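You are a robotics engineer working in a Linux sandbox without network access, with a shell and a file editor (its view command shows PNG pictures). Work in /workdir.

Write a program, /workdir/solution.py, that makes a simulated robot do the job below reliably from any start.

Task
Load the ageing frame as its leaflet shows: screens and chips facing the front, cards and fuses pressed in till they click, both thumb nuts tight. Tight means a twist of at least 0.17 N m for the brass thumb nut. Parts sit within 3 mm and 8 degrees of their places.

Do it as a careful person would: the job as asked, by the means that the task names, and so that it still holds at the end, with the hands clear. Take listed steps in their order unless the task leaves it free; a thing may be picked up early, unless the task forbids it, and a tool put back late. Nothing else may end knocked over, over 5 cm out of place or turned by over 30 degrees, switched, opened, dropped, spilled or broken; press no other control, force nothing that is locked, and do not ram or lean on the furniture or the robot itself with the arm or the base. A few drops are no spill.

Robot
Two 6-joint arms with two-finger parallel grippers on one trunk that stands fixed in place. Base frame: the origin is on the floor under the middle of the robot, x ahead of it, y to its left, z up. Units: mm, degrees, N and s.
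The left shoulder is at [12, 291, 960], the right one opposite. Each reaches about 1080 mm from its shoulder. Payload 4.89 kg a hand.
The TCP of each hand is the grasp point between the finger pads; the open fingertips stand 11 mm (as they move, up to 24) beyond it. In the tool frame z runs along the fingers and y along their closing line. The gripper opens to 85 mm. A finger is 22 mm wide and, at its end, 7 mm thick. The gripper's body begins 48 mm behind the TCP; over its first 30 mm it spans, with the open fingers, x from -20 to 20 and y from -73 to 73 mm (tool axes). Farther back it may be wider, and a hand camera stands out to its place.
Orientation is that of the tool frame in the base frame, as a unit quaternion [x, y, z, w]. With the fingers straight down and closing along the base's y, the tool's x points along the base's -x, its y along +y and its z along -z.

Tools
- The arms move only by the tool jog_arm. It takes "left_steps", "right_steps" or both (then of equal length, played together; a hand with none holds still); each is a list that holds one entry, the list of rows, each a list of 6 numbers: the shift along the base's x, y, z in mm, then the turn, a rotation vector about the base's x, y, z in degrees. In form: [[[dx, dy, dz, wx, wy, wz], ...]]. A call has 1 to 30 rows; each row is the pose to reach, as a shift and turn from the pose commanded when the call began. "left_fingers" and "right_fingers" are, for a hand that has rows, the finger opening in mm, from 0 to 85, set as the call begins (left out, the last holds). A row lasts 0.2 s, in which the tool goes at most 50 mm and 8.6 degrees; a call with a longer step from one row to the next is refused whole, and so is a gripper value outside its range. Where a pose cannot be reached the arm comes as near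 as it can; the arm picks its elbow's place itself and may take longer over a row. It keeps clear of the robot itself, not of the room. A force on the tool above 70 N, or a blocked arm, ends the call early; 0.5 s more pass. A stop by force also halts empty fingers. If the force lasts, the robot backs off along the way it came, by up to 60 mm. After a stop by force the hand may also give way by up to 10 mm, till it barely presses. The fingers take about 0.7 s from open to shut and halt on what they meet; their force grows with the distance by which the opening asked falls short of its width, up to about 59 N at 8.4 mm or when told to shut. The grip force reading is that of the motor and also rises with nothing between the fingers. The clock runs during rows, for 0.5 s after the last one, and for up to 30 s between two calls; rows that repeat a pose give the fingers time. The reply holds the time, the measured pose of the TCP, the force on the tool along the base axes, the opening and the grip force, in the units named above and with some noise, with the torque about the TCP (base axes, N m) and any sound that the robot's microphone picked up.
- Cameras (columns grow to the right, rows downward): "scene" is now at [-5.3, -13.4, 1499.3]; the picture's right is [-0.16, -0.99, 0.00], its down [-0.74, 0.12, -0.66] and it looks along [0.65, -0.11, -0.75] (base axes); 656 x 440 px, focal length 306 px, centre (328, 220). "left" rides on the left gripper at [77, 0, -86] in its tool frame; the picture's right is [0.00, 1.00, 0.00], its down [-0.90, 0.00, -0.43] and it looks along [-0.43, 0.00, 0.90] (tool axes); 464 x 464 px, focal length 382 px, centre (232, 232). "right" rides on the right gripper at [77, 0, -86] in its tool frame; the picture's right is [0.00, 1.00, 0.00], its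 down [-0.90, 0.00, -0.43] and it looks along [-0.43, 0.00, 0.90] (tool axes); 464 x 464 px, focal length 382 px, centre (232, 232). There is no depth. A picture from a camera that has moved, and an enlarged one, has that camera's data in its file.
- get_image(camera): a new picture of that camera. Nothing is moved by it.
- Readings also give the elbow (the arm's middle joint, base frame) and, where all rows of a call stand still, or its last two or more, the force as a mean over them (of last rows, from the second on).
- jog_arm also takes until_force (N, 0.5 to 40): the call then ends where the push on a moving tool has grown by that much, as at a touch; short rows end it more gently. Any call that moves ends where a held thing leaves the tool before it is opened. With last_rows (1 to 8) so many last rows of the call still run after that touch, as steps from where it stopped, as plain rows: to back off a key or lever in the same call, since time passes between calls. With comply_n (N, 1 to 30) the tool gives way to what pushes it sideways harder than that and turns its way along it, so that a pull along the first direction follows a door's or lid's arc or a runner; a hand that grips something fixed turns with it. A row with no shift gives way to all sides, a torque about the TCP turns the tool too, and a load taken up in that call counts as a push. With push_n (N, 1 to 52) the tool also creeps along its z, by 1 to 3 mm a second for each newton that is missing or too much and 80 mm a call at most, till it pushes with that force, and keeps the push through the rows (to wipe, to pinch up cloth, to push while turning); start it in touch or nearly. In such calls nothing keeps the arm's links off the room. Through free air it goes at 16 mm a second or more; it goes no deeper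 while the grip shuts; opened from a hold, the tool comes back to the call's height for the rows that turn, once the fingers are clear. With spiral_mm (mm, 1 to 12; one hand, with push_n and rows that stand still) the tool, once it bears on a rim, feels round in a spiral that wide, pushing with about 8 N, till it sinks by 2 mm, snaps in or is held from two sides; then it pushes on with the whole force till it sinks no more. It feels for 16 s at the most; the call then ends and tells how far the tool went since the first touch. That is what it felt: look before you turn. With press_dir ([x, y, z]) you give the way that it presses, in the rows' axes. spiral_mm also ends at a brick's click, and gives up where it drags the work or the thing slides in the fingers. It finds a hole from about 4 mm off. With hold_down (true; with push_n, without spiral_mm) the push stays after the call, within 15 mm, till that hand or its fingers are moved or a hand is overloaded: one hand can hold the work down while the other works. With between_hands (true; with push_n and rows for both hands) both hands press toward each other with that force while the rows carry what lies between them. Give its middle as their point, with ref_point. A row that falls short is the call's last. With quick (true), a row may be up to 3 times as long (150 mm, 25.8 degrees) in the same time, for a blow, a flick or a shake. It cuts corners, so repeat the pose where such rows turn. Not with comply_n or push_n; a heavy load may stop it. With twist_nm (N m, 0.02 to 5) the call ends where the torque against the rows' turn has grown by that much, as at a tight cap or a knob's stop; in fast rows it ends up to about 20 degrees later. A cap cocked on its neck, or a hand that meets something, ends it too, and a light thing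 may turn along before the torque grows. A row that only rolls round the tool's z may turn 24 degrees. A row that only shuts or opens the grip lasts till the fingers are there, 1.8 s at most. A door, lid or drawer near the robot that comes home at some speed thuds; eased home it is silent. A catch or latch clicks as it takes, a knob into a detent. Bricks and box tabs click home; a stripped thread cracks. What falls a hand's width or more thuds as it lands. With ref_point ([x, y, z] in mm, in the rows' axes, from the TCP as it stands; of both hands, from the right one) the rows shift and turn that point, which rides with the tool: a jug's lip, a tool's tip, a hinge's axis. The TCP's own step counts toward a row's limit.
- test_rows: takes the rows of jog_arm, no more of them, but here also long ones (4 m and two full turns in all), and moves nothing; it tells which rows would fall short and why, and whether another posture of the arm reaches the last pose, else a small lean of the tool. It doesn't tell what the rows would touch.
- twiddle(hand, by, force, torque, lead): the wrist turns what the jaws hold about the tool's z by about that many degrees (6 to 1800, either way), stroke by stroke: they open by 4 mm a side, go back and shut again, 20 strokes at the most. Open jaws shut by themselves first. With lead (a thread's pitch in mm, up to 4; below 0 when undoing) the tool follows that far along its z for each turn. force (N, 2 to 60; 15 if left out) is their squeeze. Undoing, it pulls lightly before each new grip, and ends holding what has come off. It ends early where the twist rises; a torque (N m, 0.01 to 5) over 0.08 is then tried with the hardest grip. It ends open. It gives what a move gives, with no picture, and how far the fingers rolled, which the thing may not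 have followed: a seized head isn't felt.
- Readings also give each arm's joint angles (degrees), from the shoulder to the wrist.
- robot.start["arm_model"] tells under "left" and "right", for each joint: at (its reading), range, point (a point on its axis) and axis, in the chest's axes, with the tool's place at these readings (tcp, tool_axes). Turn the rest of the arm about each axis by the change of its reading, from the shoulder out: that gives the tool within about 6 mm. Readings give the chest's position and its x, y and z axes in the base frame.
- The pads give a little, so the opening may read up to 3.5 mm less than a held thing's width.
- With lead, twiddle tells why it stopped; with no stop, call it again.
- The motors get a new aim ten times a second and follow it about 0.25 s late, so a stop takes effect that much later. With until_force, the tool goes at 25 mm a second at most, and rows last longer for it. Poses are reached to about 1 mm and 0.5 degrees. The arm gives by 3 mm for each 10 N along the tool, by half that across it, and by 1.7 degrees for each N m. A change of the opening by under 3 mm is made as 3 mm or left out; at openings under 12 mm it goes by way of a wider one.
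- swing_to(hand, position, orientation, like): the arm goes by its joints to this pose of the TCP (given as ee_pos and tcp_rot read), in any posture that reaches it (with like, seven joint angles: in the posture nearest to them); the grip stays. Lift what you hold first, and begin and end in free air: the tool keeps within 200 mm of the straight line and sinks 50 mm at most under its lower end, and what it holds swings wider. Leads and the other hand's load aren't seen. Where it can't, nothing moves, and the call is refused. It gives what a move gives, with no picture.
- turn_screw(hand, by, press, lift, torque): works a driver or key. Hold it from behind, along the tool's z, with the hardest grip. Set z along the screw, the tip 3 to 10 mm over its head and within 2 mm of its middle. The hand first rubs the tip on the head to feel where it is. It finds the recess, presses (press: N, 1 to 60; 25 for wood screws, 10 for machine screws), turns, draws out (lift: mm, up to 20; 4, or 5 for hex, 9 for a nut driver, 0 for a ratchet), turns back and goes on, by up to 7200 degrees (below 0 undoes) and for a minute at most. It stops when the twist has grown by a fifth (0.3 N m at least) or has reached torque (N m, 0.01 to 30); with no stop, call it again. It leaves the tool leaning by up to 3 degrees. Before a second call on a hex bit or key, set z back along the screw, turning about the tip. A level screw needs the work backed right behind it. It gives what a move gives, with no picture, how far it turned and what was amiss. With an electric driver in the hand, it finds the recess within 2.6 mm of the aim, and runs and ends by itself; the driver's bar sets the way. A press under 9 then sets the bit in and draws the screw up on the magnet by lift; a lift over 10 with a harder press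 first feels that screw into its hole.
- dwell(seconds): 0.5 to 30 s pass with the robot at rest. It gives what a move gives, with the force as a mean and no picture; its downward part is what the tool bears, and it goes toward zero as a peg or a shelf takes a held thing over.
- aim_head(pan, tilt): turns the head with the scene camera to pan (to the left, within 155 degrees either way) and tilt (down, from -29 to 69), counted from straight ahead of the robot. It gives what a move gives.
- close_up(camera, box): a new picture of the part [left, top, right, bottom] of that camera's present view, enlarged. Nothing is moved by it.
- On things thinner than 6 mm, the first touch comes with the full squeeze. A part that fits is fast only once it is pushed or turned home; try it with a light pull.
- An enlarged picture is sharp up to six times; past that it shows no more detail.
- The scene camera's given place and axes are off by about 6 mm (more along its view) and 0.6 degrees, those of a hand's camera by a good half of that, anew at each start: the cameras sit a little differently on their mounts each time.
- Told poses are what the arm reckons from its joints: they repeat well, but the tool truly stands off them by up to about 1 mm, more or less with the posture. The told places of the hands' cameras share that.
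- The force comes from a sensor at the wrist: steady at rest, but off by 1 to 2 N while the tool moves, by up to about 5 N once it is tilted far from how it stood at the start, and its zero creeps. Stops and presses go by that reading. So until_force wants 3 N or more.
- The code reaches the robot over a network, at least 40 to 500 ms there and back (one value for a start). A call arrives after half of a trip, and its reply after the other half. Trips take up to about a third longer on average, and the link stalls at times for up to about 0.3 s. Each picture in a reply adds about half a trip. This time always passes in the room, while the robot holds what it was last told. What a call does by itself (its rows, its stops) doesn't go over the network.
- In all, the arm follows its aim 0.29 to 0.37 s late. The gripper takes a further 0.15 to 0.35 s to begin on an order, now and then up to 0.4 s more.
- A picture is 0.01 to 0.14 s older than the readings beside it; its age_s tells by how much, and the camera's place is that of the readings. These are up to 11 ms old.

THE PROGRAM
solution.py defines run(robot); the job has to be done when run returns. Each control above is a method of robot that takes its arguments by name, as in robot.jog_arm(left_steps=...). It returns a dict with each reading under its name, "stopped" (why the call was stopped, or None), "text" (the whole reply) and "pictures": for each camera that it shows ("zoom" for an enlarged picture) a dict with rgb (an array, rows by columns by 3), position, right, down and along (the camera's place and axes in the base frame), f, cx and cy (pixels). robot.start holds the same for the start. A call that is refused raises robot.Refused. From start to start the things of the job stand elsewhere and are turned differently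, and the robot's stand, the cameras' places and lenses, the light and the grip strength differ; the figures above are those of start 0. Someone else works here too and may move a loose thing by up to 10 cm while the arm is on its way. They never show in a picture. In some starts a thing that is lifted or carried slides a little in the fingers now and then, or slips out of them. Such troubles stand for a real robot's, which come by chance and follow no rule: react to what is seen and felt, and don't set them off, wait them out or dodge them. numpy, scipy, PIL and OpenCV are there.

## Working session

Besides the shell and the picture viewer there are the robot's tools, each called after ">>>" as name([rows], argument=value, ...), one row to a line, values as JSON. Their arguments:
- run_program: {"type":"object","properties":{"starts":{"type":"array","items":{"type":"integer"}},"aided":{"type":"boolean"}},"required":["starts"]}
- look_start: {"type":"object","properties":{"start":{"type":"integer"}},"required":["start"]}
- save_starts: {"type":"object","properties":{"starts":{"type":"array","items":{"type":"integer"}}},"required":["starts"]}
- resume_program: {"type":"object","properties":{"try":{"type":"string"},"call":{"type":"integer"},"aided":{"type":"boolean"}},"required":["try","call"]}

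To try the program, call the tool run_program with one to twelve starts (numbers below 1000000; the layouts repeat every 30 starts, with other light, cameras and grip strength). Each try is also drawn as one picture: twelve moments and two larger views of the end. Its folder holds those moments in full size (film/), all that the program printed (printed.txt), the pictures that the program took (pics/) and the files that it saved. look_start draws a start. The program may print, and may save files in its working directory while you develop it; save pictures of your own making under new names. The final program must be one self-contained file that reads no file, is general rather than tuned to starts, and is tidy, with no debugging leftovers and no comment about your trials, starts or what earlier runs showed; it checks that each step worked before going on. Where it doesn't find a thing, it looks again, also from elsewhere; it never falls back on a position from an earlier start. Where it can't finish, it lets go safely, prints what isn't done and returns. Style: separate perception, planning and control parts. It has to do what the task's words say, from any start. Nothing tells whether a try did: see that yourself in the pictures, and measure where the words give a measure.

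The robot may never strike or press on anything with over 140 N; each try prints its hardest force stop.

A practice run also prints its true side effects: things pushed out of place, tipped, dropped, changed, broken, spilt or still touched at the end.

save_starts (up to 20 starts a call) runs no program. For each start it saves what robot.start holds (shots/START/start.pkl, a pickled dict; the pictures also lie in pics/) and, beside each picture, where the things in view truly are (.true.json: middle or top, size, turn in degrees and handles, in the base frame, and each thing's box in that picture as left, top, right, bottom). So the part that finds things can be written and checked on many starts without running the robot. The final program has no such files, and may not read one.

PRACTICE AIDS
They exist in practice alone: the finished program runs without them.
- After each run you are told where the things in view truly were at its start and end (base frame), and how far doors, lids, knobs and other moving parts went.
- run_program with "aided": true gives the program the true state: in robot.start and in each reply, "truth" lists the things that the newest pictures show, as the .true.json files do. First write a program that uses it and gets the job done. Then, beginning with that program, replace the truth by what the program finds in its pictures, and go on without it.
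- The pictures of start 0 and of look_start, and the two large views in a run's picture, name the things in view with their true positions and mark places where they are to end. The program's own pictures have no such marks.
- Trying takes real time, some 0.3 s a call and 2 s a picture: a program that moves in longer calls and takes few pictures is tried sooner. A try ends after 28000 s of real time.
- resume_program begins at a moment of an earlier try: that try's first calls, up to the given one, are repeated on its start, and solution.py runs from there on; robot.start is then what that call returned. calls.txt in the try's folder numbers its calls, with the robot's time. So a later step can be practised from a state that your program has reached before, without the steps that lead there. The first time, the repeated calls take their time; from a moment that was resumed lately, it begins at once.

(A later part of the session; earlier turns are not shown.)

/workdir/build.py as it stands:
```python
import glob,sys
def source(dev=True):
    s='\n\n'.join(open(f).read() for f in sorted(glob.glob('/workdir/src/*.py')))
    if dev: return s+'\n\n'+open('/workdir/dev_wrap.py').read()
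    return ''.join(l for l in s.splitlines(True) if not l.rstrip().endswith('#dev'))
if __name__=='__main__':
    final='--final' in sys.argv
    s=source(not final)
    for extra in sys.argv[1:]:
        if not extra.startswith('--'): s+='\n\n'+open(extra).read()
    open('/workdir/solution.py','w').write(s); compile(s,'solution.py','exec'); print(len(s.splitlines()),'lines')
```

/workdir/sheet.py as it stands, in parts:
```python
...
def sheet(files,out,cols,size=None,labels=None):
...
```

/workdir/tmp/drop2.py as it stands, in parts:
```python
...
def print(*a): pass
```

```bash
cd /workdir && cat src/30_outline.py src/42_fallen.py
```

```text
# ======================================================================================================
# Perception
# ======================================================================================================

HUES = {"red": (0.0, 11.0), "brown": (21.0, 9.5), "brass": (41.0, 9.0),
        "green": (134.0, 30.0), "blue": (-138.0, 22.0), "purple": (-85.0, 26.0)}
EDGE_STEP = 0.15


def white_balanced(rgb):
    """Scales the colour channels so that the greyish parts of the picture are grey."""
    pixels = rgb[::4, ::4].reshape(-1, 3)
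    level, gain = pixels.mean(1), np.ones(3, np.float32)
    for limit in (0.25, 0.12):
        greyish = (np.ptp(pixels * gain, axis=1) < limit * (level + 10)) & (level > 40) & (level < 235)
        if greyish.sum() > 100:
            gain = pixels[greyish].mean() / pixels[greyish].mean(0)
    return rgb * gain


def cue_image(rgb, name):
    """Picture that is high on things of one colour, or on light or dark things."""
    if name in ("light", "dark"):
        return np.log(rgb.mean(2) + 10) * (1 if name == "light" else -1)
    red, green, blue = np.moveaxis(rgb, 2, 0)
    a, b = red - (green + blue) / 2, 0.866 * (green - blue)
    hue, width = HUES[name]
    strength = np.clip((np.hypot(a, b) / (rgb.max(2) + 12) - 0.06) / 0.28, 0, 1)
    return strength * np.exp(-(wrapped(np.degrees(np.arctan2(b, a)) - hue) / width) ** 4)


def stitched(pictures):
    """One picture from enlarged parts of a camera's view; the first is the top left, the last the bottom right."""
    first, last = pictures[0], pictures[-1]
    size = np.round(np.add(np.shape(last["rgb"])[1::-1], (first["cx"] - last["cx"], first["cy"] - last["cy"])))
    rgb = np.zeros((int(size[1]), int(size[0]), 3), np.uint8)
    for part in pictures:
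        grow = first["f"] / part["f"]
        onto = np.array([[grow, 0, first["cx"] - 0.5 - grow * (part["cx"] - 0.5)],
                         [0, grow, first["cy"] - 0.5 - grow * (part["cy"] - 0.5)]])
        left, top = np.maximum(np.round(onto[:, 2]), 0).astype(int)
        rgb[top:, left:] = cv2.warpAffine(np.asarray(part["rgb"], np.uint8), onto, rgb.shape[1::-1],
                                          borderMode=cv2.BORDER_REPLICATE)[top:, left:]
    return dict(first, rgb=rgb)


class View:
    """A picture with its camera: x to the picture's right, y down, z along the line of sight.

    mount and bias correct the camera's told place, in its own axes and in the base's; blind holds boxes
    round the robot, which may be in the way.
    """

    def __init__(self, picture, mount=None, blind=(), bias=None):
        self.rgb = white_balanced(cv2.GaussianBlur(np.asarray(picture["rgb"], np.float32), (0, 0), 0.8))
        axes = np.column_stack([picture[name] for name in ("right", "down", "along")])
        self.told = np.eye(4)
        self.told[:3, :3] = Rotation.from_matrix(axes).as_matrix()
        self.told[:3, 3] = picture["position"]
        if bias is not None:
            self.told = bias @ self.told
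        self.pose = self.told if mount is None else self.told @ mount
        self.f = float(picture["f"])
        self.centre = np.array([picture["cx"], picture["cy"]], float)
        self.size = np.array(self.rgb.shape[1::-1])
        self.blind = list(blind)
        self.cues = {}

    @property
    def eye(self):
        return self.pose[:3, 3]

    def project(self, points, pose=None):
        """Pixel coordinates, with the middle of the first pixel at (0, 0)."""
        pose = self.pose if pose is None else pose
        local = (np.asarray(points, float) - pose[:3, 3]) @ pose[:3, :3]
        return self.centre - 0.5 + self.f * local[..., :2] / np.maximum(local[..., 2:], 1.0)

    def rays(self, pixels):
        slopes = (np.asarray(pixels, float) + 0.5 - self.centre) / self.f
        return np.concatenate([slopes, np.ones(slopes.shape[:-1] + (1,))], -1) @ self.pose[:3, :3].T

    def on_plane(self, pixels, height):
        """Where the rays of these pixels meet a level plane."""
        rays = self.rays(pixels)
        return self.eye + rays * (height - self.eye[2]) / np.minimum(rays[..., 2:], -1e-3)

    def scale_at(self, point):
        """Pixels per mm at a point."""
        return self.f / max(float((point - self.eye) @ self.pose[:3, 2]), 1.0)

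    def shows(self, pixels, margin=2.0):
        return np.all((pixels > margin) & (pixels < self.size - 1 - margin), -1)

    def sees(self, points, hiding=()):
        """Which points lie in the picture with nothing in front of them."""
        return (self.shows(self.project(points), 4.0) & ~blocked(self.eye, points, self.blind, 1.0)
                & ~blocked(self.eye, points, hiding))

    def blind_spots(self, height):
        """Mask of the pixels where the robot hides a level plane."""
        if "blind" not in self.cues:
            columns, rows = np.meshgrid(*(np.arange(2, size, 4) for size in self.size))
            points = self.on_plane(np.column_stack([columns.ravel(), rows.ravel()]), height)
            mask = blocked(self.eye, points, self.blind, 1.0).reshape(rows.shape).astype(np.uint8)
            self.cues["blind"] = cv2.resize(mask, tuple(self.size), interpolation=cv2.INTER_NEAREST) > 0
        return self.cues["blind"]

    def cue(self, name):
        if name not in self.cues:
            self.cues[name] = cue_image(self.rgb, name).astype(np.float32)
        return self.cues[name]

    def hull(self, solid):
        """Corners of a convex solid's outline, as indices and as pixels."""
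        pixels = self.project(solid)
        order = cv2.convexHull(pixels.astype(np.float32), returnPoints=False).ravel()
        return order, pixels[order]

    def silhouette(self, solids):
        mask = np.zeros(self.rgb.shape[:2], np.uint8)
        for solid in solids:
            corners = np.clip(self.hull(solid)[1], -4000, 4000)
            cv2.fillConvexPoly(mask, np.round(corners * 16).astype(np.int32), 1, shift=4)
        return mask > 0


def sample(image, pixels):
    return ndimage.map_coordinates(image, [pixels[..., 1], pixels[..., 0]], order=1, mode="nearest")


def outward_normals(corners):
    sides = np.roll(corners, -1, 0) - corners
    normals = np.column_stack([sides[:, 1], -sides[:, 0]])
    return normals / np.maximum(np.linalg.norm(normals, axis=1, keepdims=True), 1e-9)


def within(corners, pixels, margin):
    normals = outward_normals(corners)
    return np.all(pixels @ normals.T - np.sum(corners * normals, 1) < margin, 1)


def outline_samples(view, solids, spacing=4.0):
    """Points on the joint outline of convex solids, each with its normal in the picture and its edge's number."""
    hulls = [view.hull(solid) for solid in solids]
    points, directions, edges = [np.zeros((0, 3))], [np.zeros((0, 2))], [np.zeros(0, int)]
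    for k, (order, corners) in enumerate(hulls):
        following, normals = np.roll(np.arange(len(order)), -1), outward_normals(corners)
        spans = np.linalg.norm(corners[following] - corners, axis=1)
        if cv2.contourArea(corners.astype(np.float32)) < spans.sum():
            continue
        counts = np.clip(np.round(spans / spacing), 1, 60).astype(int) * (spans > 1.0)
        side = np.repeat(np.arange(len(order)), counts)
        share = np.concatenate([(np.arange(n) + 0.5) / max(n, 1) for n in counts])[:, None]
        along = (1 - share) * solids[k][order[side]] + share * solids[k][order[following[side]]]
        outside = view.project(along) + 1.5 * normals[side]
        keep = np.ones(len(side), bool)
        for j, (_, other) in enumerate(hulls):
            if j != k:
                keep &= ~within(other, outside, 0.5)
        points.append(along[keep])
        directions.append(normals[side][keep])
        edges.append(100 * k + side[keep])
    return np.concatenate(points), np.concatenate(directions), np.concatenate(edges)


def steepest_fall(profiles, offsets, weights):
    """Offset and size of the steepest fall in each profile; the offsets lie half a pixel apart."""
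    fall = profiles[:, :-4] - profiles[:, 4:]
    best = np.argmax(fall[:, 1:-1] * weights[3:-3], 1) + 1
    rows = np.arange(len(best))
    before, peak, after = fall[rows, best - 1], fall[rows, best], fall[rows, best + 1]
    fraction = np.clip(0.5 * (before - after) / np.minimum(before - 2 * peak + after, -1e-6), -1, 1)
    return offsets[2:-2][best] + 0.5 * fraction, peak


def find_edges(view, cue, pixels, normals, reach):
    """Looks along each normal for the place where the cue falls. Gives its offset and whether it is clear."""
    across = normals[:, None, ::-1] * (1, -1)

    def profiles(image, middles, offsets):
        lines = middles[:, None] + offsets[None, :, None] * normals[:, None]
        return sum(sample(image, lines + k * across) for k in (-1.2, 0.0, 1.2)) / 3

    offsets = np.arange(-reach - 2.0, reach + 2.01, 0.5)
    levels = profiles(view.cue(cue), pixels, offsets)
    rough, fall = steepest_fall(np.minimum(2 * levels, 1) if cue in HUES else levels, offsets,
                                np.exp(-0.5 * (offsets / (reach + 1.0)) ** 2))
    offsets = np.arange(-3.5, 3.51, 0.5)
    colours = np.stack([profiles(view.rgb[..., c], pixels + rough[:, None] * normals, offsets)
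                        for c in range(3)], -1)
    contrast = colours[:, :4].mean(1) - colours[:, -4:].mean(1)
    fine, _ = steepest_fall(np.einsum("nkc,nc->nk", colours, contrast), offsets, np.ones(len(offsets)))
    return rough + fine, fall > EDGE_STEP


class Fit:
    """Result of an outline fit: its values and pose, the share of the outline that was found, and how much was sought.

    merit weighs what was found against what wasn't and against unlikely values, to choose between fits.
    """

    def __init__(self, values, pose, support=0.0, count=0):
        self.values, self.pose, self.support, self.count = values, pose, support, count
        self.merit = -0.35 * count


def fit_outline(views, model, pose_at, spread, reaches, hiding=(), camera=None, start=None, per_edge=60):
    """Moves a model till its outline lies on the edges in the pictures.

    model(eye) gives the convex solids to look for, by cue, from an eye in the model's own frame.
    pose_at(values) gives its pose, and camera(values, view) that of a camera which depends on the values too.
    spread is how far each value may lie from 0; reaches are the search ranges in mm, one for each round.
    However long an edge is, it counts for no more than per_edge points.
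    """
    spread = np.asarray(spread, float)
    values, fit = np.zeros(len(spread)) if start is None else start, None
    for reach in reaches:
        pose, marks, shares, sought = pose_at(values), [], [np.zeros(0)], 0
        for view in views:
            if camera:
                view.pose = camera(values, view)
            for cue, solids in model(carry(inverse(pose), view.eye)).items():
                points, normals, edges = outline_samples(view, carried(pose, solids))
                seen = view.sees(points, hiding)
                if not seen.any():
                    continue
                points, normals, edges = points[seen], normals[seen], edges[seen]
                share = np.minimum(per_edge / np.bincount(edges)[edges], 1.0)
                pixels, scale = view.project(points), view.scale_at(points.mean(0))
                offsets, clear = find_edges(view, cue, pixels, normals, max(reach * scale, 2.0))
                targets = np.sum(pixels * normals, 1) + offsets
                marks.append((view, carry(inverse(pose), points[clear]), normals[clear], targets[clear], scale))
                shares.append(share[clear])
                sought += share.sum()
        shares = np.concatenate(shares)
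        if len(shares) < 10:
            return Fit(values, pose, 0.0, sought)

        def misses(trial):
            moved = pose_at(trial)
            return np.concatenate([
                (np.sum(view.project(carry(moved, own), camera(trial, view) if camera else None) * normals, 1)
                 - targets) / scale for view, own, normals, targets, scale in marks])

        tolerance = max(0.25 * reach, 0.2)
        miss = misses(values)
        slopes = np.column_stack([(misses(values + 0.01 * unit) - miss) / 0.01 for unit in np.eye(len(values))])
        for _ in range(4):
            weights = shares / (1 + (miss / tolerance) ** 2) / (4 * tolerance) ** 2
            values = values - np.linalg.solve(slopes.T @ (slopes * weights[:, None]) + np.diag(spread ** -2.0),
                                              slopes.T @ (weights * miss) + values / spread ** 2)
            miss = misses(values)
        fit = Fit(values, pose_at(values), float(shares @ (np.abs(miss) < 0.7)) / sought, sought)
        fit.merit += float(shares @ np.exp(-0.5 * (miss / 0.45) ** 2) - 2 * np.sum((values / spread) ** 2))
    if camera:
        for view in views:
            view.pose = camera(values, view)
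    return fit
class Overlap:
    """Rates many poses of a part at once: by how much of its colour they cover in some views, and how little else."""

    CELL = 3

    def __init__(self, views, kind, spot, hiding, known):
        self.kind, self.spot, self.views, self.hiding = kind, spot, views, hiding
        self.evidence, self.depths = [], []
        for view in views:
            taken = view.silhouette(known)
            masks = {kind.cue: np.where(taken, -0.3, np.clip(4 * view.cue(kind.cue) - 1.6, -1, 1))}
            if kind is DISPLAY:
                dark = view.cue("dark")
                masks["dark"] = 0.1 * np.clip((dark - np.percentile(dark, 93) + 0.35) / 0.15, -1, 1)
            self.evidence.append({cue: self.shrunk(mask) for cue, mask in masks.items()})
            rows, columns = (np.indices(self.shrunk(taken).shape) + 0.5) * self.CELL - 0.5
            rays = view.rays(np.column_stack([columns.ravel(), rows.ravel()]))
            self.depths.append(first_hits(view.eye, rays, view.blind + hiding).reshape(rows.shape).astype(np.float32))

    def shrunk(self, image):
        return cv2.resize(image.astype(np.float32), None, fx=1 / self.CELL, fy=1 / self.CELL,
                          interpolation=cv2.INTER_AREA)

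    def lookup(self, number, cue, local, blur):
        """The evidence at points that are given in a view's own frame; a little below 0 where they are hidden."""
        view = self.views[number]
        pixels = ((view.centre + view.f * local[..., :2] / local[..., 2:]) / self.CELL - 0.5).astype(np.float32)
        image = cv2.GaussianBlur(self.evidence[number][cue], (0, 0), blur * view.scale_at(self.spot) / self.CELL)
        hidden = local[..., 2] > cv2.remap(self.depths[number], pixels, None, cv2.INTER_NEAREST) + 1.5
        return np.where(hidden, -0.1 * image.max(), cv2.remap(image, pixels, None, cv2.INTER_LINEAR))

    def centre(self, radius):
        """The point round the spot where the pictures agree best on the part's colour."""
        steps = np.linspace(-radius, radius, 31)
        points = self.spot + box(steps, steps, steps)
        blur = self.kind.size / 5
        scores = sum(self.lookup(k, self.kind.cue, carry(inverse(view.pose), points).reshape(len(steps), -1, 3), blur)
                     for k, view in enumerate(self.views)).ravel()
        return points[np.argmax(scores - 0.01 * np.linalg.norm(points - self.spot, axis=1))]

    def scores(self, attitudes, places, blur):
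        """The rating for each attitude, with the middle of the part's colour at each place."""
        total = 0.0
        for cue, (points, areas) in self.kind.skins.items():
            points, areas = (points - self.kind.centre).astype(np.float32), areas.astype(np.float32)
            sunk = buried(points @ attitudes.transpose(0, 2, 1) + places[:, None], self.hiding)
            for number, view in enumerate(self.views):
                turned = (attitudes.transpose(0, 2, 1) @ view.pose[:3, :3]).astype(np.float32)
                local = points @ turned + carry(inverse(view.pose), places)[:, None]
                shown = -np.sum(areas @ turned * local, 2) / np.linalg.norm(local, axis=2)
                evidence = np.where(sunk, -self.evidence[number][cue].max(), self.lookup(number, cue, local, blur))
                total = total + np.sum(np.maximum(shown, 0) * evidence, 1)
        return total


def unlike(attitudes, scores, count, angle):
    """Indices of the best attitudes that lie at least an angle apart."""
    scores, chosen = scores.copy(), []
    while len(chosen) < count and scores.max() > -np.inf:
        chosen.append(int(scores.argmax()))
        scores[np.einsum("nij,ij->n", attitudes, attitudes[chosen[-1]]) > 1 + 2 * np.cos(np.radians(angle))] = -np.inf
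    return chosen


def likely_poses(overlap):
    """Rough poses, in any attitude, that rate well; the likeliest first."""
    kind, chance = overlap.kind, np.random.default_rng(0)
    attitudes = Rotation.random(14000, chance).as_matrix()
    points = chance.choice(kind.skins[kind.cue][0] - kind.centre, len(attitudes)) * chance.random((len(attitudes), 1))
    places = overlap.centre(40.0) - np.einsum("nij,nj->ni", attitudes, points)
    places += chance.normal(0, kind.size / 12, points.shape)
    scores = overlap.scores(attitudes, places, kind.size / 12)
    for count, doubt in zip(np.repeat((60, 25, 12), 5), np.geomspace(1.0, 0.08, 15)):
        kept = unlike(attitudes, scores, count, 20.0 * doubt + 5)
        steps = chance.normal(0, doubt, (len(kept), 50, 6)) * (np.arange(50) > 0)[:, None]
        turns = Rotation.from_rotvec(steps[..., 3:].reshape(-1, 3) * 9, degrees=True).as_matrix()
        attitudes = turns @ np.repeat(attitudes[kept], 50, axis=0)
        places = (places[kept, None] + steps[..., :3] * kind.size / 10).reshape(-1, 3)
        scores = overlap.scores(attitudes, places, max(doubt * kind.size / 16, 0.4))
    return [shift(*places[k]) @ turn(rotvec_of(attitudes[k])) @ shift(*-kind.centre)
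            for k in unlike(attitudes, scores, 6, 15.0)]


def look_alikes(kind):
    """Turns in a part's own frame after which its outline is much the same."""
    if kind in CARDS:
        return [shift(z=z) @ turn(Y * angle) @ shift(z=-22) for angle in (90, 180, 270) for z in (18, 23, 28)]
    return [shift(*kind.middle) @ turn(X * angle) @ shift(*-kind.middle) for angle in (45, 90, 135)] * (kind is BAR)


def any_pose(views, kind, guess, hiding, known):
    """Exact pose of a part that lies near a guess in any attitude. known holds other solids of its colour."""
    spread, chance = (3, 3, 3, 8, 8, 8), np.random.default_rng(len(views))

    def is_plausible(pose, least_shown):
        in_sight, shown = np.transpose([colour_shown(view, kind, pose, hiding) for view in views])
        is_known = any(length(carry(pose, kind.badge[0].mean(0)) - solid.mean(0)) < 6 for solid in known)
        is_sunk = buried(carry(pose, np.concatenate([filling(solid) for solid in kind.bulk])), hiding).mean() > 0.1
        return in_sight @ shown > least_shown + 0.4 * in_sight.sum() and not is_known and not is_sunk

    def bettered(best, poses, least_shown):
        fits = [refine_part(views, kind, pose, placed(carry(pose, kind.centre)), spread, hiding, (4, 3, 2, 1, 1))
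                for pose in poses]
        log('any pose', kind.name, np.round([fit.merit for fit in fits]), np.array([fit.support for fit in fits]), [int(is_plausible(fit.pose, least_shown)) for fit in fits])  #dev
        fits = [best] * bool(best.count) + [fit for fit in fits if is_plausible(fit.pose, least_shown)]
        return max(fits, key=lambda fit: fit.merit, default=best)

    best = bettered(Fit(None, guess), [guess], -0.1)
    if best.support < 0.88 or best.count < 50:
        best = bettered(best, likely_poses(Overlap(views, kind, carry(guess, kind.centre), hiding, known)), 0.2)
    if 0 < best.support < 0.95:
        best = bettered(best, [best.pose @ each for each in look_alikes(kind)], 0.2)
    for _ in range(2):
        if 0.3 < best.support < 0.8:
            jolts = [shift(*kind.centre) @ nudge(values) @ shift(*-kind.centre)
                     for values in chance.normal(0, (2, 2, 2, 5, 5, 5), (7, 6))]
            best = bettered(best, [best.pose @ jolt for jolt in jolts], -0.1)
    return best if kind.twin is None or not best.count else told_from_twin(views, kind, best.pose, spread, hiding)
```

```bash
cd /workdir && cat src/45_bench.py; cat pic.py; awk '$0 ~ /get_image|close_up|twiddle/' runs/042_start207/calls.txt | cut -c1-110 | awk 'NR>150 && NR<330' | head -5; head -3 runs/042_start207/calls.txt | cut -c1-200
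```

```text
class Thing:
    """One part, where it was last seen. views are close pictures of it there; failed lists grips that went wrong.

    A doubtful part has to be looked at from several sides before it is taken. At a cramped one the fingers may
    brush what stands round it.
    """

    def __init__(self, kind, pose, score=1.0):
        self.kind, self.pose, self.score = kind, pose, score
        self.fitted = self.cramped = False
        self.doubtful = self.lies
        self.views = []
        self.failed = []

    @property
    def middle(self):
        return carry(self.pose, self.kind.middle)

    @property
    def lies(self):
        return tilt_of(self.pose) > 30

    def solids(self):
        return carried(self.pose, self.kind.bulk)


def surroundings(thing, margin):
    """Points that span a part with a margin round it."""
    points = np.concatenate(thing.solids())
    return np.concatenate([points + margin * step for step in (X, -X, Y, -Y)])


SETTLING_ANGLES = {FUSE: 8.0, DISPLAY: 4.0, BAR: 15.0, CRADLE: 5.0, NUT: 12.0}


class Bench:
    """What is known of the bench: the frame, the racks, the leaflet and the parts.

    ROOM is the bench's top and the wall behind it. AREA is where parts are looked for, round the frame. The hands
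    stay clear of the kit that stands to its right, and of the bench's back as long as the leaflet's place isn't known.
    """

    AREA = np.array([(-430, -240, 0), (390, -240, 0), (390, 440, 0), (-430, 440, 0)], float)
    NEIGHBOUR = [box((330, 900), (-35, 440), (0, 25)), box((340, 900), (-22, 40), (0, 175)),
                 box((520, 900), (-260, 440), (0, 175)), box((280, 900), (190, 440), (0, 300))]
    BACK = [box((-260, 280), (180, 440), (0, 300))]
    ROOM = [block(0, 0, 3000, 3000, (-40, 0)), box((-1500, 1500), (440, 540), (0, 1500))]

    def __init__(self, frame):
        self.frame = frame
        self.things, self.lost, self.holders = [], [], []
        self.fuse_rack = self.leaflet = None
        self.last_loss = None
        self.decoys = []
        self.surveyed = False

    @property
    def ground(self):
        """The frame's pose, let down onto the bench."""
        return self.frame @ shift(z=-FRAME_HEIGHT)

    @property
    def height(self):
        return self.frame[2, 3] - FRAME_HEIGHT

    @property
    def over_frame(self):
        """A box round the space on the frame."""
        return carry(self.frame, block(0, 0, 2 * FRAME_HALF[0], 2 * FRAME_HALF[1], (0, 70)))

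    def local(self, point):
        return carry(inverse(self.frame), point)

    def racks(self):
        solids = [solid for kind, pose in self.holders for solid in carried(pose, HOLDERS[kind])]
        return solids + ([] if self.fuse_rack is None else carried(self.fuse_rack, FUSE_RACK))

    def obstacles(self, but=(), unknown=False):
        """Boxes round everything but these things; with unknown, also round the places to stay out of."""
        solids = carried(self.ground, self.ROOM) + carried(self.frame, [FRAME_BODY] + SOCKETS + STUDS + PEGS)
        solids += self.racks()
        if self.leaflet is not None:
            solids += carried(self.leaflet, LEAFLET)
        if unknown:
            solids += carried(self.ground, self.NEIGHBOUR + (self.BACK if self.leaflet is None else []))
        return solids + [solid for thing in self.things if thing not in but for solid in thing.solids()]

    def support(self, point):
        """Height of the bench, the frame or the rack's plate under a point."""
        plates = [carry(pose, HOLDERS[kind][0]) for kind, pose in self.holders] + [carry(self.frame, FRAME_BODY)]
        if self.fuse_rack is not None:
            plates.append(carry(self.fuse_rack, FUSE_RACK[0]))
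        middles, axes, halves = box_frames(plates)
        under = np.all(np.abs(np.einsum("nkc,nc->nk", axes, point - middles))[:, :2] < halves[:, :2], 1)
        return float(np.max((middles + halves)[under, 2], initial=self.height))

    def is_work_area(self, view, point):
        """Whether a point lies on the kit's part of the bench, and isn't seen as a picture on the leaflet."""
        place = self.local(point)[:2]
        hiding = carried(self.ground, self.BACK) if self.leaflet is None else carried(self.leaflet, LEAFLET[:1])
        return (np.all((place > self.AREA[0, :2]) & (place < self.AREA[2, :2]))
                and not blocked(view.eye, point[None], hiding + carried(self.ground, self.NEIGHBOUR[:2]))[0])

    def stances(self, kind, point):
        """Ways in which a part may rest near a point, as poses over the surface that bears it."""
        square = turn(Z * yaw_of(self.frame))
        if kind in HOLDERS:
            return [square @ shift(z=RACK_FLOOR)]
        if kind is NUT:
            return [np.eye(4)]
        step = {BAR: 2.0, CRADLE: 6.0, FUSE: 12.0}[kind]
        spins = [square @ turn(Z * yaw) for yaw in np.arange(0, kind.period, step)]
        if kind is not FUSE:
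            return spins
        lying = [spin @ shift(z=2.6) @ turn(X * 90.0) for spin in spins]
        at_holder = self.fuse_rack is None or any(
            length((carry(self.fuse_rack, (0, y, 0)) - point)[:2]) < 12 for y in FUSE_HOLDERS)
        return lying + ([square @ shift(z=FUSE_IN_HOLDER)] if at_holder else [])

    def settled(self, kind, pose, thing=None):
        """A part's pose, set square on what bears it if it nearly rests so and has room; else just not sunk in."""
        def has_room(candidate, least):
            return clearance(carried(candidate, kind.bulk), self.obstacles([thing])) > least

        axis = int(np.argmax(np.abs(pose[2, :3])))
        level = Rotation.align_vectors([Z], [pose[:3, axis] * np.sign(pose[2, axis])])[0].as_rotvec(degrees=True)
        middle = carry(pose, kind.bulk[0].mean(0))
        square = shift(*middle) @ turn(level) @ shift(*-middle) @ pose
        rise = self.support(middle) - np.concatenate(carried(square, kind.bulk))[:, 2].min()
        if (length(level) < SETTLING_ANGLES.get(kind, 0) and abs(rise) < (1.5 if kind is FUSE else 2.5)
                and not stands_in_holder(kind, pose) and (kind is FUSE or has_room(raised(square, rise + 1), -1))):
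            return raised(square, rise)
        sunk = max(self.support(corner) - corner[2] for corner in carry(pose, kind.bulk[0]))
        pose = raised(pose, sunk) if 0 < sunk < 5.0 else pose
        lifted = [raised(pose, rise) for rise in np.arange(0, 2.6, 0.5) if kind is not FUSE and tilt_of(pose) > 30]
        return next((candidate for candidate in lifted if has_room(candidate, -0.5)), pose)

    def loose(self, kind):
        return [thing for thing in self.things if thing.kind is kind and not thing.fitted]

    def of_colour(self, cue, but=None):
        """The solids of the known parts that have a cue's colour."""
        return [solid for thing in self.things if thing.kind.cue == cue and thing is not but
                for solid in carried(thing.pose, thing.kind.coloured)]

    def missing(self):
        return [kind for kind in KINDS if sum(thing.kind is kind for thing in self.things) < kind.count]

    def lose(self, thing):
        """Gives up a part that isn't where it was, but keeps that place in mind."""
        self.things.remove(thing)
        self.lost.append(Thing(thing.kind, thing.pose))
        self.last_loss, self.decoys, self.surveyed = thing.middle, [], False

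    def dismiss(self, thing):
        """Forgets what only looked like a part."""
        self.things.remove(thing)
        self.decoys.append((thing.kind, thing.middle))
        self.surveyed = False

    def forget(self, kind):
        """Forgets all about the loose parts of a kind, so that they are looked for afresh."""
        self.things = [thing for thing in self.things if thing.fitted or thing.kind is not kind]
        self.decoys = []

    def is_decoy(self, thing):
        return any(kind is thing.kind and length(spot - thing.middle) < 15 for kind, spot in self.decoys)

    def update(self, view, kinds=KINDS):
        """Takes in what a picture shows of the loose parts: drops those that are gone, and adds new ones.

        A part that turns up after a loss may have fallen, so it is doubtful; so is a card whose chip doesn't show.
        """
        for kind in kinds:
            for thing in self.loose(kind):
                in_sight, shown = colour_shown(view, kind, thing.pose, self.obstacles([thing]))
                if in_sight > 0.3 and shown < 0.4:
                    log('gone', kind.name, self.local(thing.middle), in_sight, shown)  #dev
                    self.lose(thing)
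            missing = kind.count - sum(thing.kind is kind for thing in self.things)
            if missing <= 0:
                continue
            found = []
            for rough, score in find_parts(view, kind, self):
                fit = resting_pose([view], kind, rough, self.obstacles())
                pose = self.settled(kind, fit.pose) if fit.support > 0.3 else rough
                found.append(Thing(kind, pose, score + fit.support))
                log('found', kind.name, self.local(found[-1].middle), yaw_of(fit.pose), tilt_of(fit.pose), 'score', score, fit.support)  #dev
            found = [thing for thing in found if thing.score > 1.1 and not self.is_decoy(thing)]
            for thing in sorted(found, key=lambda each: -each.score)[:missing]:
                thing.doubtful |= (self.last_loss is not None
                                   or kind in CARDS and facing(view, kind, thing.pose, self.obstacles()) < 0.05)
                self.things.append(thing)
                self.note_holder(thing)

    def note_holder(self, thing):
        """Notes the piece of rack that a card or a display stands in."""
        on_rack_floor = abs(thing.pose[2, 3] - self.height - RACK_FLOOR) < 2.0
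        if thing.kind in HOLDERS and on_rack_floor and not thing.doubtful and not thing.lies:
            pose = placed(thing.pose[:3, 3], yaw_of(self.frame))
            self.holders = [each for each in self.holders if length(each[1][:3, 3] - pose[:3, 3]) > 15]
            self.holders.append((thing.kind, pose))
import sys,replay
from sheet import sheet
# pic.py run cols size call call ... : contact sheet of the pictures of these calls -> tmp/a.png
R={n:r for n,name,kw,r in replay.replies(sys.argv[1])}
ns=[int(a) for a in sys.argv[4:]]
fs=[(n,p['file']) for n in ns for p in R[n]['pictures'].values()]
sheet([f for n,f in fs],'tmp/a.png',int(sys.argv[2]),int(sys.argv[3]) or None,[str(n) for n,f in fs])
481 1218.2 s close_up
482 1218.5 s close_up
484 1222.5 s close_up
485 1222.8 s close_up
486 1223.2 s close_up
1 3.2 s jog_arm
2 6.8 s jog_arm
3 7.0 s get_image
```

```bash
cd /workdir && cat off.py; cat tmp/res2.py; cat sheet.py; awk '$2>1240 && $2<1750 && $4!="jog_arm"' runs/042_start207/calls.txt | awk '{printf "%s:%d:%s ", $1,$2,substr($4,1,1)}'; ls runs/042_start207/pics | sed -n '300,330p'
```

```text
"""exec(open('off.py').read()): the program's names plus replay helpers."""
import sys; sys.path.insert(0,'/workdir')
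import build,replay,dev
exec(build.source()); DEV['echo']=True
Logged=lambda r,*a:r
VIEWS={}
_look=Camera.look
def _spy(self,*a,**k):
    v=_look(self,*a,**k); VIEWS[self.link.robot.dev.get('n')]=v; DEV['n']=self.link.robot.dev.get('n'); return v
Camera.look=_spy
class Still:
    """A robot that stands at one call of a logged try."""
    def __init__(s,run): s.R=replay.replies(run); s.by={n:(name,kw,r) for n,name,kw,r in s.R}; s.start=replay.full(s.R[0][3]); s.dev={}
def view_at(still,job,n,cam,parts=1):
    for k in sorted(still.by):
        if k<=n: job.link.readings.update(still.by[k][2])
    ps=[replay.picture(list(still.by[k][2]['pictures'].values())[0]) for k in range(n-parts+1,n+1)]
    return View(stitched(ps) if parts>1 else ps[0],cam.mount,[s for a in job.arms for s in a.solids()])
def station_of(run):
    """The station after its set-up in a logged try, and that try's calls."""
    e=DEV['echo']; DEV['echo']=False
    job=Job(replay.Replay(run)); job.station.set_up(); job.station.survey(); DEV['echo']=e
    return job.station, Still(run)
def seen(st,S,n,cam='right',parts=1):
    return view_at(S,st,n,st.scene if cam=='scene' else [c for c in st.cameras.values() if c.name==cam][0],parts)
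def at(st,six): return st.bench.frame@nudge(np.array(six,float))
def dry(st,verbose=True):
    """Plans the whole job on the bench as known, as if every move worked."""
    import time,copy
    out=[]
    for seat in leaflet_steps():
        for _ in range(5):
            t=time.time(); m=st.planner.plan(seat); t=time.time()-t
            if m is None: print('  NONE',seat.name,[st.bench.local(x.middle).round() for x in st.bench.loose(seat.kind)]); break
            if verbose or not m.seat or m.cost>6: print(' ',seat.name,'seat' if m.seat else ('rest',show(st,m.target).round()),m.arm.side,_fmt(m.grip.label),round(m.cost,1),'from',st.bench.local(m.thing.middle).round(),f'{t:.1f}s')
            m.thing.pose=m.target
            if m.seat: m.thing.fitted=True; break
def job_at(run,n):
    """The job with the state dumped at or before call n of a logged try, and that try's calls."""
    S=Still(run); job=Job(S); load_state(job,run,n)
    for k in sorted(S.by):
        if k<=n: job.station.link.readings.update(S.by[k][2])
    return job,job.station,S
def held_cases(pattern='*'):
    import glob,pickle
    kinds={k.name:k for k in KINDS}
    for f in sorted(glob.glob(f'/workdir/tmp/held_{pattern}.pkl')):
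        for c in pickle.load(open(f,'rb')):
            c['kind']=kinds[c['kind']]; yield c
def views_of(c): return [View(replay.picture(p),m,bl,bi) for p,m,bl,bi in c['views']]
def crop(v,solids_list,points,size=400,cue=None):
    px=v.project(points); mid=(px.min(0)+px.max(0))/2; half=max(np.ptp(px,axis=0).max()*.65,30); k=size/(2*half)
    src=np.clip(v.rgb*min(3,150/np.percentile(v.rgb,70)),0,255) if cue is None else np.dstack([np.clip(cue*255,0,255)]*3)
    M=np.array([[k,0,size/2-k*mid[0]],[0,k,size/2-k*mid[1]]])
    im=cv2.warpAffine(src.astype(np.uint8),M,(size,size),flags=cv2.INTER_CUBIC)
    for solids,col in solids_list:
        for s in solids:
            cv2.polylines(im,[np.round((np.clip(v.hull(s)[1],-3000,3000)*k+M[:,2])*16).astype(np.int32)],True,col,1,cv2.LINE_AA,4)
    return im
def drop_cases(runs='026',kind=None):
    import glob,pickle
    kinds={k.name:k for k in KINDS}
    for r in runs.split(','):
        for f in sorted(glob.glob(f'/workdir/runs/{r}_start*/cases.pkl')):
            run=f.split('/')[-2].replace('_start',':')
            for c in pickle.load(open(f,'rb')):
                if kind is None or any(k in c['kind'] for k in kind.split(',')):
                    c['kind']=kinds[c['kind']]; c['run']=run; yield c
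def drop_views(c):
    job,st,S=job_at(c['run'],c['state']); V=[]
    for n,cam in c['views']:
        v=seen(st,S,n,cam); b=st.arms[cam=='left'].bias; v.told=b@v.told; v.pose=b@v.pose; V.append(v)
    return job,st,S,V
def grid(ims,cols,name='tmp/a.png'):
    from PIL import Image
    ims=list(ims); ims+=[ims[0]*0]*(-len(ims)%cols)
    Image.fromarray(np.vstack([np.hstack(ims[k:k+cols]) for k in range(0,len(ims),cols)])).save(name)
def label(im,text):
    cv2.putText(im,text,(3,13),cv2.FONT_HERSHEY_SIMPLEX,.45,(255,255,0),1,cv2.LINE_AA); return im
def which(robot, cands):
    import glob
    best = []
    for run, n in cands:
        r, _, s = run.partition(':')
        with open(glob.glob(f'/workdir/runs/{int(r):03d}_start{s}')[0] + '/replies.pkl', 'rb') as f:
            acc = {}
            while True:
                k, _, _, rep = pickle.load(f); acc.update(rep)
                if k == n: break
        key = lambda r: np.array(r['right_ee_pos'] if 'right_ee_pos' in robot.start else list(r['pictures'].values())[0]['position'])
        best.append((length(key(acc) - key(robot.start)), run, n))
    assert min(best)[0] < 2, (best, list(robot.start))
    return min(best)[1:]

_steps = leaflet_steps
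leaflet_steps = lambda: [s for s in _steps() if s.name != 'thumb nut 2']
def run(robot):
    run, n = which(robot, CANDS)
    job = resumed(robot, run, n); st = job.station
    kind = job.undone()[0].kind
    for seat in [s for s in job.undone() if s.kind is kind]:
        try:
            while not seat.thing: job.work_on(seat)
            log('DONE', seat.name, seat.moves)
        except Trouble as t: log('FAILED', seat.name, str(t)); break
    st.park(st.arms)
CANDS = [('33:126', 847), ('33:127', 1002), ('33:123', 1054), ('30:92', 984)]
import sys
from PIL import Image, ImageDraw
def sheet(files,out,cols,size=None,labels=None):
    ims=[Image.open(f).convert('RGB') if isinstance(f,str) else f for f in files]
    if size: ims=[i.resize((size,int(i.height*size/i.width)),Image.LANCZOS) for i in ims]
    w=max(i.width for i in ims);h=max(i.height for i in ims)
    rows=(len(ims)+cols-1)//cols
    S=Image.new('RGB',(w*cols,h*rows))
    for k,i in enumerate(ims):
        S.paste(i,(k%cols*w,k//cols*h))
        t=labels[k] if labels else (files[k].split('/')[-1] if isinstance(files[k],str) else str(k))
        ImageDraw.Draw(S).text((k%cols*w+3,k//cols*h+3),t,fill=(255,0,0))
    S.save(out)
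if __name__=='__main__':
    sheet(sys.argv[4:],sys.argv[1],int(sys.argv[2]),int(sys.argv[3]) or None)
504:1242:c 505:1243:c 506:1243:c 507:1243:c 509:1250:c 510:1251:c 511:1251:c 512:1251:c 514:1254:c 515:1255:c 516:1255:c 517:1255:c 519:1259:c 520:1260:c 521:1260:c 522:1260:c 524:1265:c 525:1265:c 526:1265:c 527:1266:c 529:1270:c 530:1270:c 531:1270:c 532:1270:c 534:1276:c 535:1276:c 536:1276:c 537:1277:c 539:1282:c 540:1282:c 541:1283:c 542:1283:c 544:1290:c 553:1310:g 554:1310:c 560:1322:g 561:1323:c 565:1332:c 567:1336:c 576:1355:g 577:1355:c 581:1365:g 582:1365:c 586:1374:c 588:1378:c 598:1398:g 599:1399:c 605:1410:g 606:1410:c 610:1420:c 613:1429:c 625:1457:g 626:1458:c 632:1470:g 633:1470:c 637:1479:c 639:1486:c 649:1507:c 650:1507:c 656:1521:c 657:1521:c 661:1529:c 663:1533:c 675:1556:c 676:1556:c 677:1556:c 678:1557:c 680:1563:c 682:1567:c 684:1574:c 686:1587:c 688:1591:c 690:1600:c 692:1612:c 694:1617:c 696:1624:c 698:1637:c 699:1637:c 700:1638:c 701:1638:c 703:1642:c 705:1646:c 707:1651:c 717:1671:c 718:1671:c 724:1685:c 725:1685:c 729:1695:c 731:1702:c 732:1703:c 733:1703:c 734:1704:c 735:1704:c 737:1717:c 739:1722:c 741:1733:c 1293_zoom.png
1294_zoom.json
1294_zoom.png
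129_zoom.json
129_zoom.png
1305_zoom.json
1305_zoom.png
1306_zoom.json
1306_zoom.png
1308_zoom.json
1308_zoom.png
1309_zoom.json
1309_zoom.png
130_zoom.json
130_zoom.png
1319_zoom.json
1319_zoom.png
1320_zoom.json
1320_zoom.png
1322_zoom.json
1322_zoom.png
1323_zoom.json
1323_zoom.png
1333_zoom.json
1333_zoom.png
1334_zoom.json
1334_zoom.png
1337_zoom.json
1337_zoom.png
1338_zoom.json
1338_zoom.png
```

```bash
cd /workdir && cat src/70_control.py; cat dev_wrap.py; cat replay.py
```

```text
# ======================================================================================================
# Control
# ======================================================================================================

class Trouble(Exception):
    """Something that the job can't get past."""


class Mishap(Exception):
    """A move went wrong, or doesn't suit any more; the job looks again and plans anew."""


class Link:
    """The robot's controls, with its newest readings. clicked tells that a catch was heard to take, and still holds."""

    def __init__(self, robot):
        self.robot, self.readings = robot, dict(robot.start)
        self.clicked = False

    def call(self, control, **arguments):
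        try:
            reply = getattr(self.robot, control)(**arguments)
        except self.robot.Refused as refusal:
            raise Mishap(f"a call was refused ({refusal})") from refusal
        self.readings.update(reply)
        heard = " ".join(line for line in reply["text"].splitlines() if line.startswith("heard"))
        for sound in re.findall("snap|click|pop", heard):
            self.clicked = sound != "pop"
        return reply


class Arm:
    """One arm. bias corrects its told poses, so that both arms agree on where the frame is."""

    RUN_UP = np.array([3.0, 3.0, 3.0, 1.2, 1.2, 1.2])

    def __init__(self, link, side):
        self.link, self.side = link, side
        self.chain = Chain(link.readings, side)
        self.bias = np.eye(4)
        self.bumps = 0

    def reading(self, name):
        return np.array(self.link.readings[f"{self.side}_{name}"], float)

    @property
    def pose(self):
        pose = shift(*self.reading("ee_pos"))
        pose[:3, :3] = Rotation.from_quat(self.reading("tcp_rot")).as_matrix()
        return self.bias @ pose

    @property
    def width(self):
        return float(self.reading("grip_width"))

    def solids(self):
        joints = self.reading("joint angles")[self.chain.used]
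        return carried(self.pose, hand_solids(self.width)) + self.chain.solids(joints)

    def play(self, poses, opening=None, **options):
        """Runs through poses, one row each, and gives the last reply."""
        if opening is not None:
            options[f"{self.side}_fingers"] = round(float(np.clip(opening, 0, WIDE_OPEN)), 1)
        origin = self.pose
        poses = paced([origin, poses[0]], 48.0, 8.4)[:-1] + poses
        for first in range(0, len(poses), 30):
            part = poses[first:first + 30]
            rows = [step_between(origin, pose).round(3).tolist() for pose in part]
            reply = self.link.call("jog_arm", **{f"{self.side}_steps": [rows]}, **options)
            origin = part[-1]
            if reply["stopped"] or length(step_between(self.pose, origin)) > 20:
                break
        return reply

    def follow(self, poses, opening=None):
        """Runs through poses in free air. Tells whether it arrived."""
        reply = self.play(poses + poses[-1:], opening)
        self.bumps += bool(reply["stopped"])
        if reply["stopped"] and self.bumps > 3:
            raise Trouble("the arm keeps running into something")
        return not reply["stopped"] and length(step_between(self.pose, poses[-1])) < 5.0

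    def move(self, pose, stride, opening=None):
        return self.follow(paced([self.pose, pose], stride), opening)

    def settle(self, pose):
        """Comes to a pose as exactly as it can.

        The arm skips or rounds very short steps, so it takes a run-up; and it stops with some scatter, so that later
        misses are made up for only in part.
        """
        for share in (1, 1 / 2, 1 / 3):
            aim = stepped(self.pose, share * step_between(self.pose, pose))
            self.follow(paced([self.pose, stepped(aim, self.RUN_UP)], 8.0) + [aim])
            miss = step_between(self.pose, pose)
            log('settle', miss)  #dev
            if length(miss[:2]) < 0.3 and length(miss[3:]) < 0.4:
                break

    def feel(self, pose, force, stride):
        """Moves straight to a pose, but stops at a touch. Tells whether it was stopped."""
        return bool(self.play(paced([self.pose, pose], stride), until_force=force)["stopped"])

    def shove(self, force, travel):
        """Pushes straight down till the force is reached, on something that may give by so much.

        The arm gives more along the tool than across it, so its aim leans a little the way of the tool.
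        """
        along = self.pose[:3, 2]
        way = -Z - 0.5 * along * along[2]
        self.feel(shift(*way / -way[2] * (max(travel, 0) + force / 2 + 4)) @ self.pose, force, force / 16)

    def press(self, force, **options):
        """Pushes straight down with a force. The push stays till ease is called."""
        self.play([self.pose] * 4, push_n=force, press_dir=[0, 0, -1], **options)

    def ease(self):
        """Takes a push back."""
        for _ in range(3):
            if self.reading("ft_force")[2] > 5.0:
                self.press(2)

    def twiddle(self, by, torque, lead):
        return self.link.call("twiddle", hand=self.side, by=by, force=20, torque=torque, lead=lead)

    def set_fingers(self, opening):
        self.play([self.pose], opening)
        return self.width


class Camera:
    """The scene camera, or the one on an arm. mount corrects its told place."""

    def __init__(self, link, name, arms, arm=None):
        self.link, self.name, self.arms, self.arm = link, name, arms, arm
        self.whole = View(link.readings["pictures"][name])
        self.seat = inverse(arm.pose) @ self.whole.told if arm else self.whole.told
        self.mount = None

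    def aim(self, pan, tilt):
        """Turns the head, which bears the scene camera."""
        self.link.call("aim_head", pan=pan, tilt=tilt)
        self.seat = self.look().told

    def look(self, points=None, margin=1.0, tiles=1):
        """A new picture. With points it is enlarged round them; it may be put together from tiles x tiles."""
        pose = self.arm.pose @ self.seat if self.arm else self.seat
        size, zoom, middle = self.whole.size, 1.0, self.whole.centre
        if points is not None:
            pixels = self.whole.project(points, pose if self.mount is None else pose @ self.mount) + 0.5
            zoom = min(6.0 / tiles, float(np.min(size / (margin * np.ptp(pixels, axis=0) + 1))))
            middle = (pixels.min(0) + pixels.max(0)) / 2
        if max(zoom, 1.0) * tiles < 1.15:
            picture = self.link.call("get_image", camera=self.name)["pictures"][self.name]
        else:
            extent = size / max(zoom, 1.0)
            corner = np.clip(middle - extent / 2, 0, size - extent)
            boxes = [np.r_[corner + extent * cell / tiles, corner + extent * np.add(cell, 1) / tiles]
                     for cell in itertools.product(range(tiles), repeat=2)]
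            picture = stitched([self.link.call("close_up", camera=self.name, box=each.round(3).tolist())
                                ["pictures"]["zoom"] for each in boxes])
        return View(picture, self.mount, [solid for arm in self.arms for solid in arm.solids()],
                    self.arm.bias if self.arm else None)
import pickle, time, os, sys, traceback
np.set_printoptions(precision=2, suppress=True, linewidth=200)
DEV = {'n': 0, 't': 0.0, 'file': None, 'echo': False}
def _fmt(a):
    if isinstance(a, (float, np.floating)): return f'{a:.2f}'
    if isinstance(a, dict): return '{' + ', '.join(f'{k}:{_fmt(v)}' for k, v in a.items()) + '}'
    if isinstance(a, (list, tuple)): return '(' + ', '.join(_fmt(v) for v in a) + ')'
    return str(a)
def log(*a):
    line = f"[{DEV['n']} {DEV['t']:.0f}s] " + ' '.join(_fmt(x) for x in a)
    if DEV['echo']: print(line)
    elif DEV['file']: DEV['file'].write(line + '\n'); DEV['file'].flush()
def _bare(r):
    r = dict(r); r['pictures'] = {k: {a: b for a, b in p.items() if a != 'rgb'} for k, p in (r.get('pictures') or {}).items()}
    return r
def show(station, p):
    q = inverse(station.bench.frame) @ p
    return np.r_[q[:3, 3], rotvec_of(q)]
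def truth_near(station, thing):
    T = [t for t in station.link.readings.get('truth', []) if length(np.array(t['centre']) - thing.middle) < 32 and thing.kind.name.split()[-1] in t['name']]
    return [(station.bench.local(t['centre']), t['foot_top_z'], t['yaw'], t['tilt']) for t in T]
def truth_off(station, thing):
    k = thing.kind; pts = np.concatenate(k.bulk); mid = carry(thing.pose, (pts.min(0) + pts.max(0)) / 2)
    T = [t for t in station.link.readings.get('truth', []) if k.name.split()[-1] in t['name'] and length(np.array(t['centre']) - mid) < 22]
    return [(((np.array(t['centre']) - mid) @ thing.pose[:3, :3]).round(1), t['tilt'], round(tilt_of(thing.pose)), t['foot_top_z']) for t in T[:1]]
_SKIP = ('time_s', 'left_', 'right_', 'chest', 'head pan')
class Logged:
    def __init__(self, robot, first=0):
        self.robot, self.start, self.Refused = robot, robot.start, robot.Refused
        DEV['n'] = first; DEV['file'] = open('log.txt', 'w'); self.out = open('replies.pkl', 'wb')
        pickle.dump((first, 'start', {}, _bare(robot.start)), self.out)
    def __getattr__(self, name):
        def call(**kw):
            try: r = getattr(self.robot, name)(**kw)
            except self.Refused as e:
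                log('REFUSED', name, e); raise
            DEV['n'] += 1; DEV['t'] = r.get('time_s', DEV['t'])
            pickle.dump((DEV['n'], name, kw, _bare(r)), self.out); self.out.flush()
            words = ' | '.join(l for l in r['text'].splitlines() if l.strip() and not l.startswith(_SKIP) and 'joints allow' not in l).replace('the force on the tool changed by as much as was asked; the commanded pose now lies on the row\'s line, as far along as the tool got', 'touch')
            if name not in ('get_image', 'close_up'):
                side = kw.get('hand') or ('left' if 'left_steps' in kw else 'right')
                opts = {k: v for k, v in kw.items() if not k.endswith('_steps')}
                rows = kw.get(side + '_steps', [[]])[0]
                log('  >', name, side[0], len(rows), opts, np.array(r[side + '_ee_pos']), 'F', np.array(r[side + '_ft_force']), 'M', np.array(r[side + '_moment']), 'w', r[side + '_grip_width'], 'g', r[side + '_gripper_force'], words[:400])
            return r
        return call
def dump_state(job):
    st, b = job.station, job.station.bench
    if not DEV['file'] or b is None: return
    state = dict(frame=b.frame, rack=b.fuse_rack, leaflet=b.leaflet, holders=[(k.name, p) for k, p in b.holders], surveyed=b.surveyed,
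                 things=[(t.kind.name, t.pose, t.fitted, not t.doubtful) for t in b.things],
                 seats=[None if s.thing is None else b.things.index(s.thing) for s in job.seats],
                 cams=[(c.mount, c.seat) for c in [st.scene] + list(st.cameras.values())], bias=[a.bias for a in st.arms])
    with open('states.pkl', 'ab') as f: pickle.dump((DEV['n'], state), f)
def states_of(run):
    import glob
    r, _, s = str(run).partition(':'); out = {}
    with open(glob.glob(f'/workdir/runs/{int(r):03d}_start{s or "*"}')[0] + '/states.pkl', 'rb') as f:
        while True:
            try: n, state = pickle.load(f); out[n] = state
            except EOFError: return out
def load_state(job, run, n):
    states = states_of(run); state = states[max(k for k in states if k <= n)]
    st = job.station; kinds = {k.name: k for k in KINDS}
    b = st.bench = Bench(state['frame']); st.planner = Planner(b, st.arms)
    b.fuse_rack, b.leaflet, b.surveyed = state['rack'], state['leaflet'], state['surveyed']
    b.holders = [(kinds[k], p) for k, p in state['holders']]
    for k, p, fitted, studied in state['things']:
        t = Thing(kinds[k], p); t.fitted, t.doubtful = fitted, t.lies and not studied; b.things.append(t)
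    for s, k in zip(job.seats, state['seats']): s.thing = None if k is None else b.things[k]
    for c, (mount, seat) in zip([st.scene] + list(st.cameras.values()), state['cams']): c.mount, c.seat = mount, seat
    for a, bias in zip(st.arms, state['bias']): a.bias = bias
def resumed(robot, run, n):
    import glob, json
    from PIL import Image
    r, _, s = str(run).partition(':'); folder = glob.glob(f'/workdir/runs/{int(r):03d}_start{s or "*"}')[0]
    first = pickle.load(open(folder + '/replies.pkl', 'rb'))[3]
    start = dict(first)
    with open(folder + '/replies.pkl', 'rb') as f:
        while True:
            k, _, _, rep = pickle.load(f); start.update(rep)
            if k >= n: break
    start.update({k: v for k, v in robot.start.items() if k not in ('pictures', 'arm_model')})
    start['pictures'] = {k: dict(p, rgb=np.full((440, 656, 3) if k == 'scene' else (464, 464, 3), 128, np.uint8)) for k, p in first['pictures'].items()}
    robot = Logged(robot, n); robot.start = start
    job = Job(robot); load_state(job, run, n)
    return job
Thing.cramped = False
"""Offline access to a logged try: replies with pictures, and a robot that replays them."""
import pickle,glob,json,numpy as np
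from PIL import Image
def replies(run):
    r,_,s=str(run).partition(':'); run=glob.glob(f'/workdir/runs/{int(r):03d}_start{s or "*"}')[0]
    out=[]
    with open(run+'/replies.pkl','rb') as f:
        while True:
            try: out.append(pickle.load(f))
            except Exception: break
    files=sorted(glob.glob(run+'/pics/*.png'),key=lambda f:(int(f.split('/')[-1].split('_')[0]),f))
    n=sum(len(r['pictures']) for _,name,_,r in out[1:])
    it=iter(files[len(files)-n:] if n else [])
    for k,(_,name,kw,r) in enumerate(out):
        for cam,p in r['pictures'].items():
            p['file']=f'{run}/pics/000_{cam}.png' if k==0 else next(it)
    return out
def picture(p):
    p=dict(p); p['rgb']=np.array(Image.open(p['file']).convert('RGB')); return p
def full(r):
    r=dict(r); r['pictures']={k:picture(p) for k,p in r['pictures'].items()}; return r
class Ended(BaseException): pass
class Replay:
    class Refused(Exception): pass
    def __init__(s,run,stop=None):
        s.log=replies(run); s.start=full(s.log[0][3]); s.k=0; s.stop=stop; s.dev={}
    def __getattr__(s,name):
        def call(**kw):
            s.k+=1
            if s.k>=len(s.log) or s.log[s.k][1]!=name or (s.stop and s.log[s.k][0]>s.stop): raise Ended(s.k,name)
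            s.dev['n']=s.log[s.k][0]
            return full(s.log[s.k][3])
        return call
```

```bash
cd /workdir && python3 - <<'E'
import glob
from sheet import sheet
d='runs/042_start207/pics/'
ns=[544,553,560,565,567,576,581,586,588,598,605,610,613,625,632,637]
fs=[(glob.glob(d+f'{n:03d}_*.png') or [None])[0] for n in ns]
print(fs)
sheet([f for f in fs if f],'tmp/a.png',4,400)
E
```

```text
['runs/042_start207/pics/544_zoom.png', 'runs/042_start207/pics/553_zoom.png', None, None, 'runs/042_start207/pics/567_zoom.png', 'runs/042_start207/pics/576_zoom.png', 'runs/042_start207/pics/581_zoom.png', 'runs/042_start207/pics/586_zoom.png', 'runs/042_start207/pics/588_zoom.png', None, None, None, 'runs/042_start207/pics/613_right.png', None, None, None]
```

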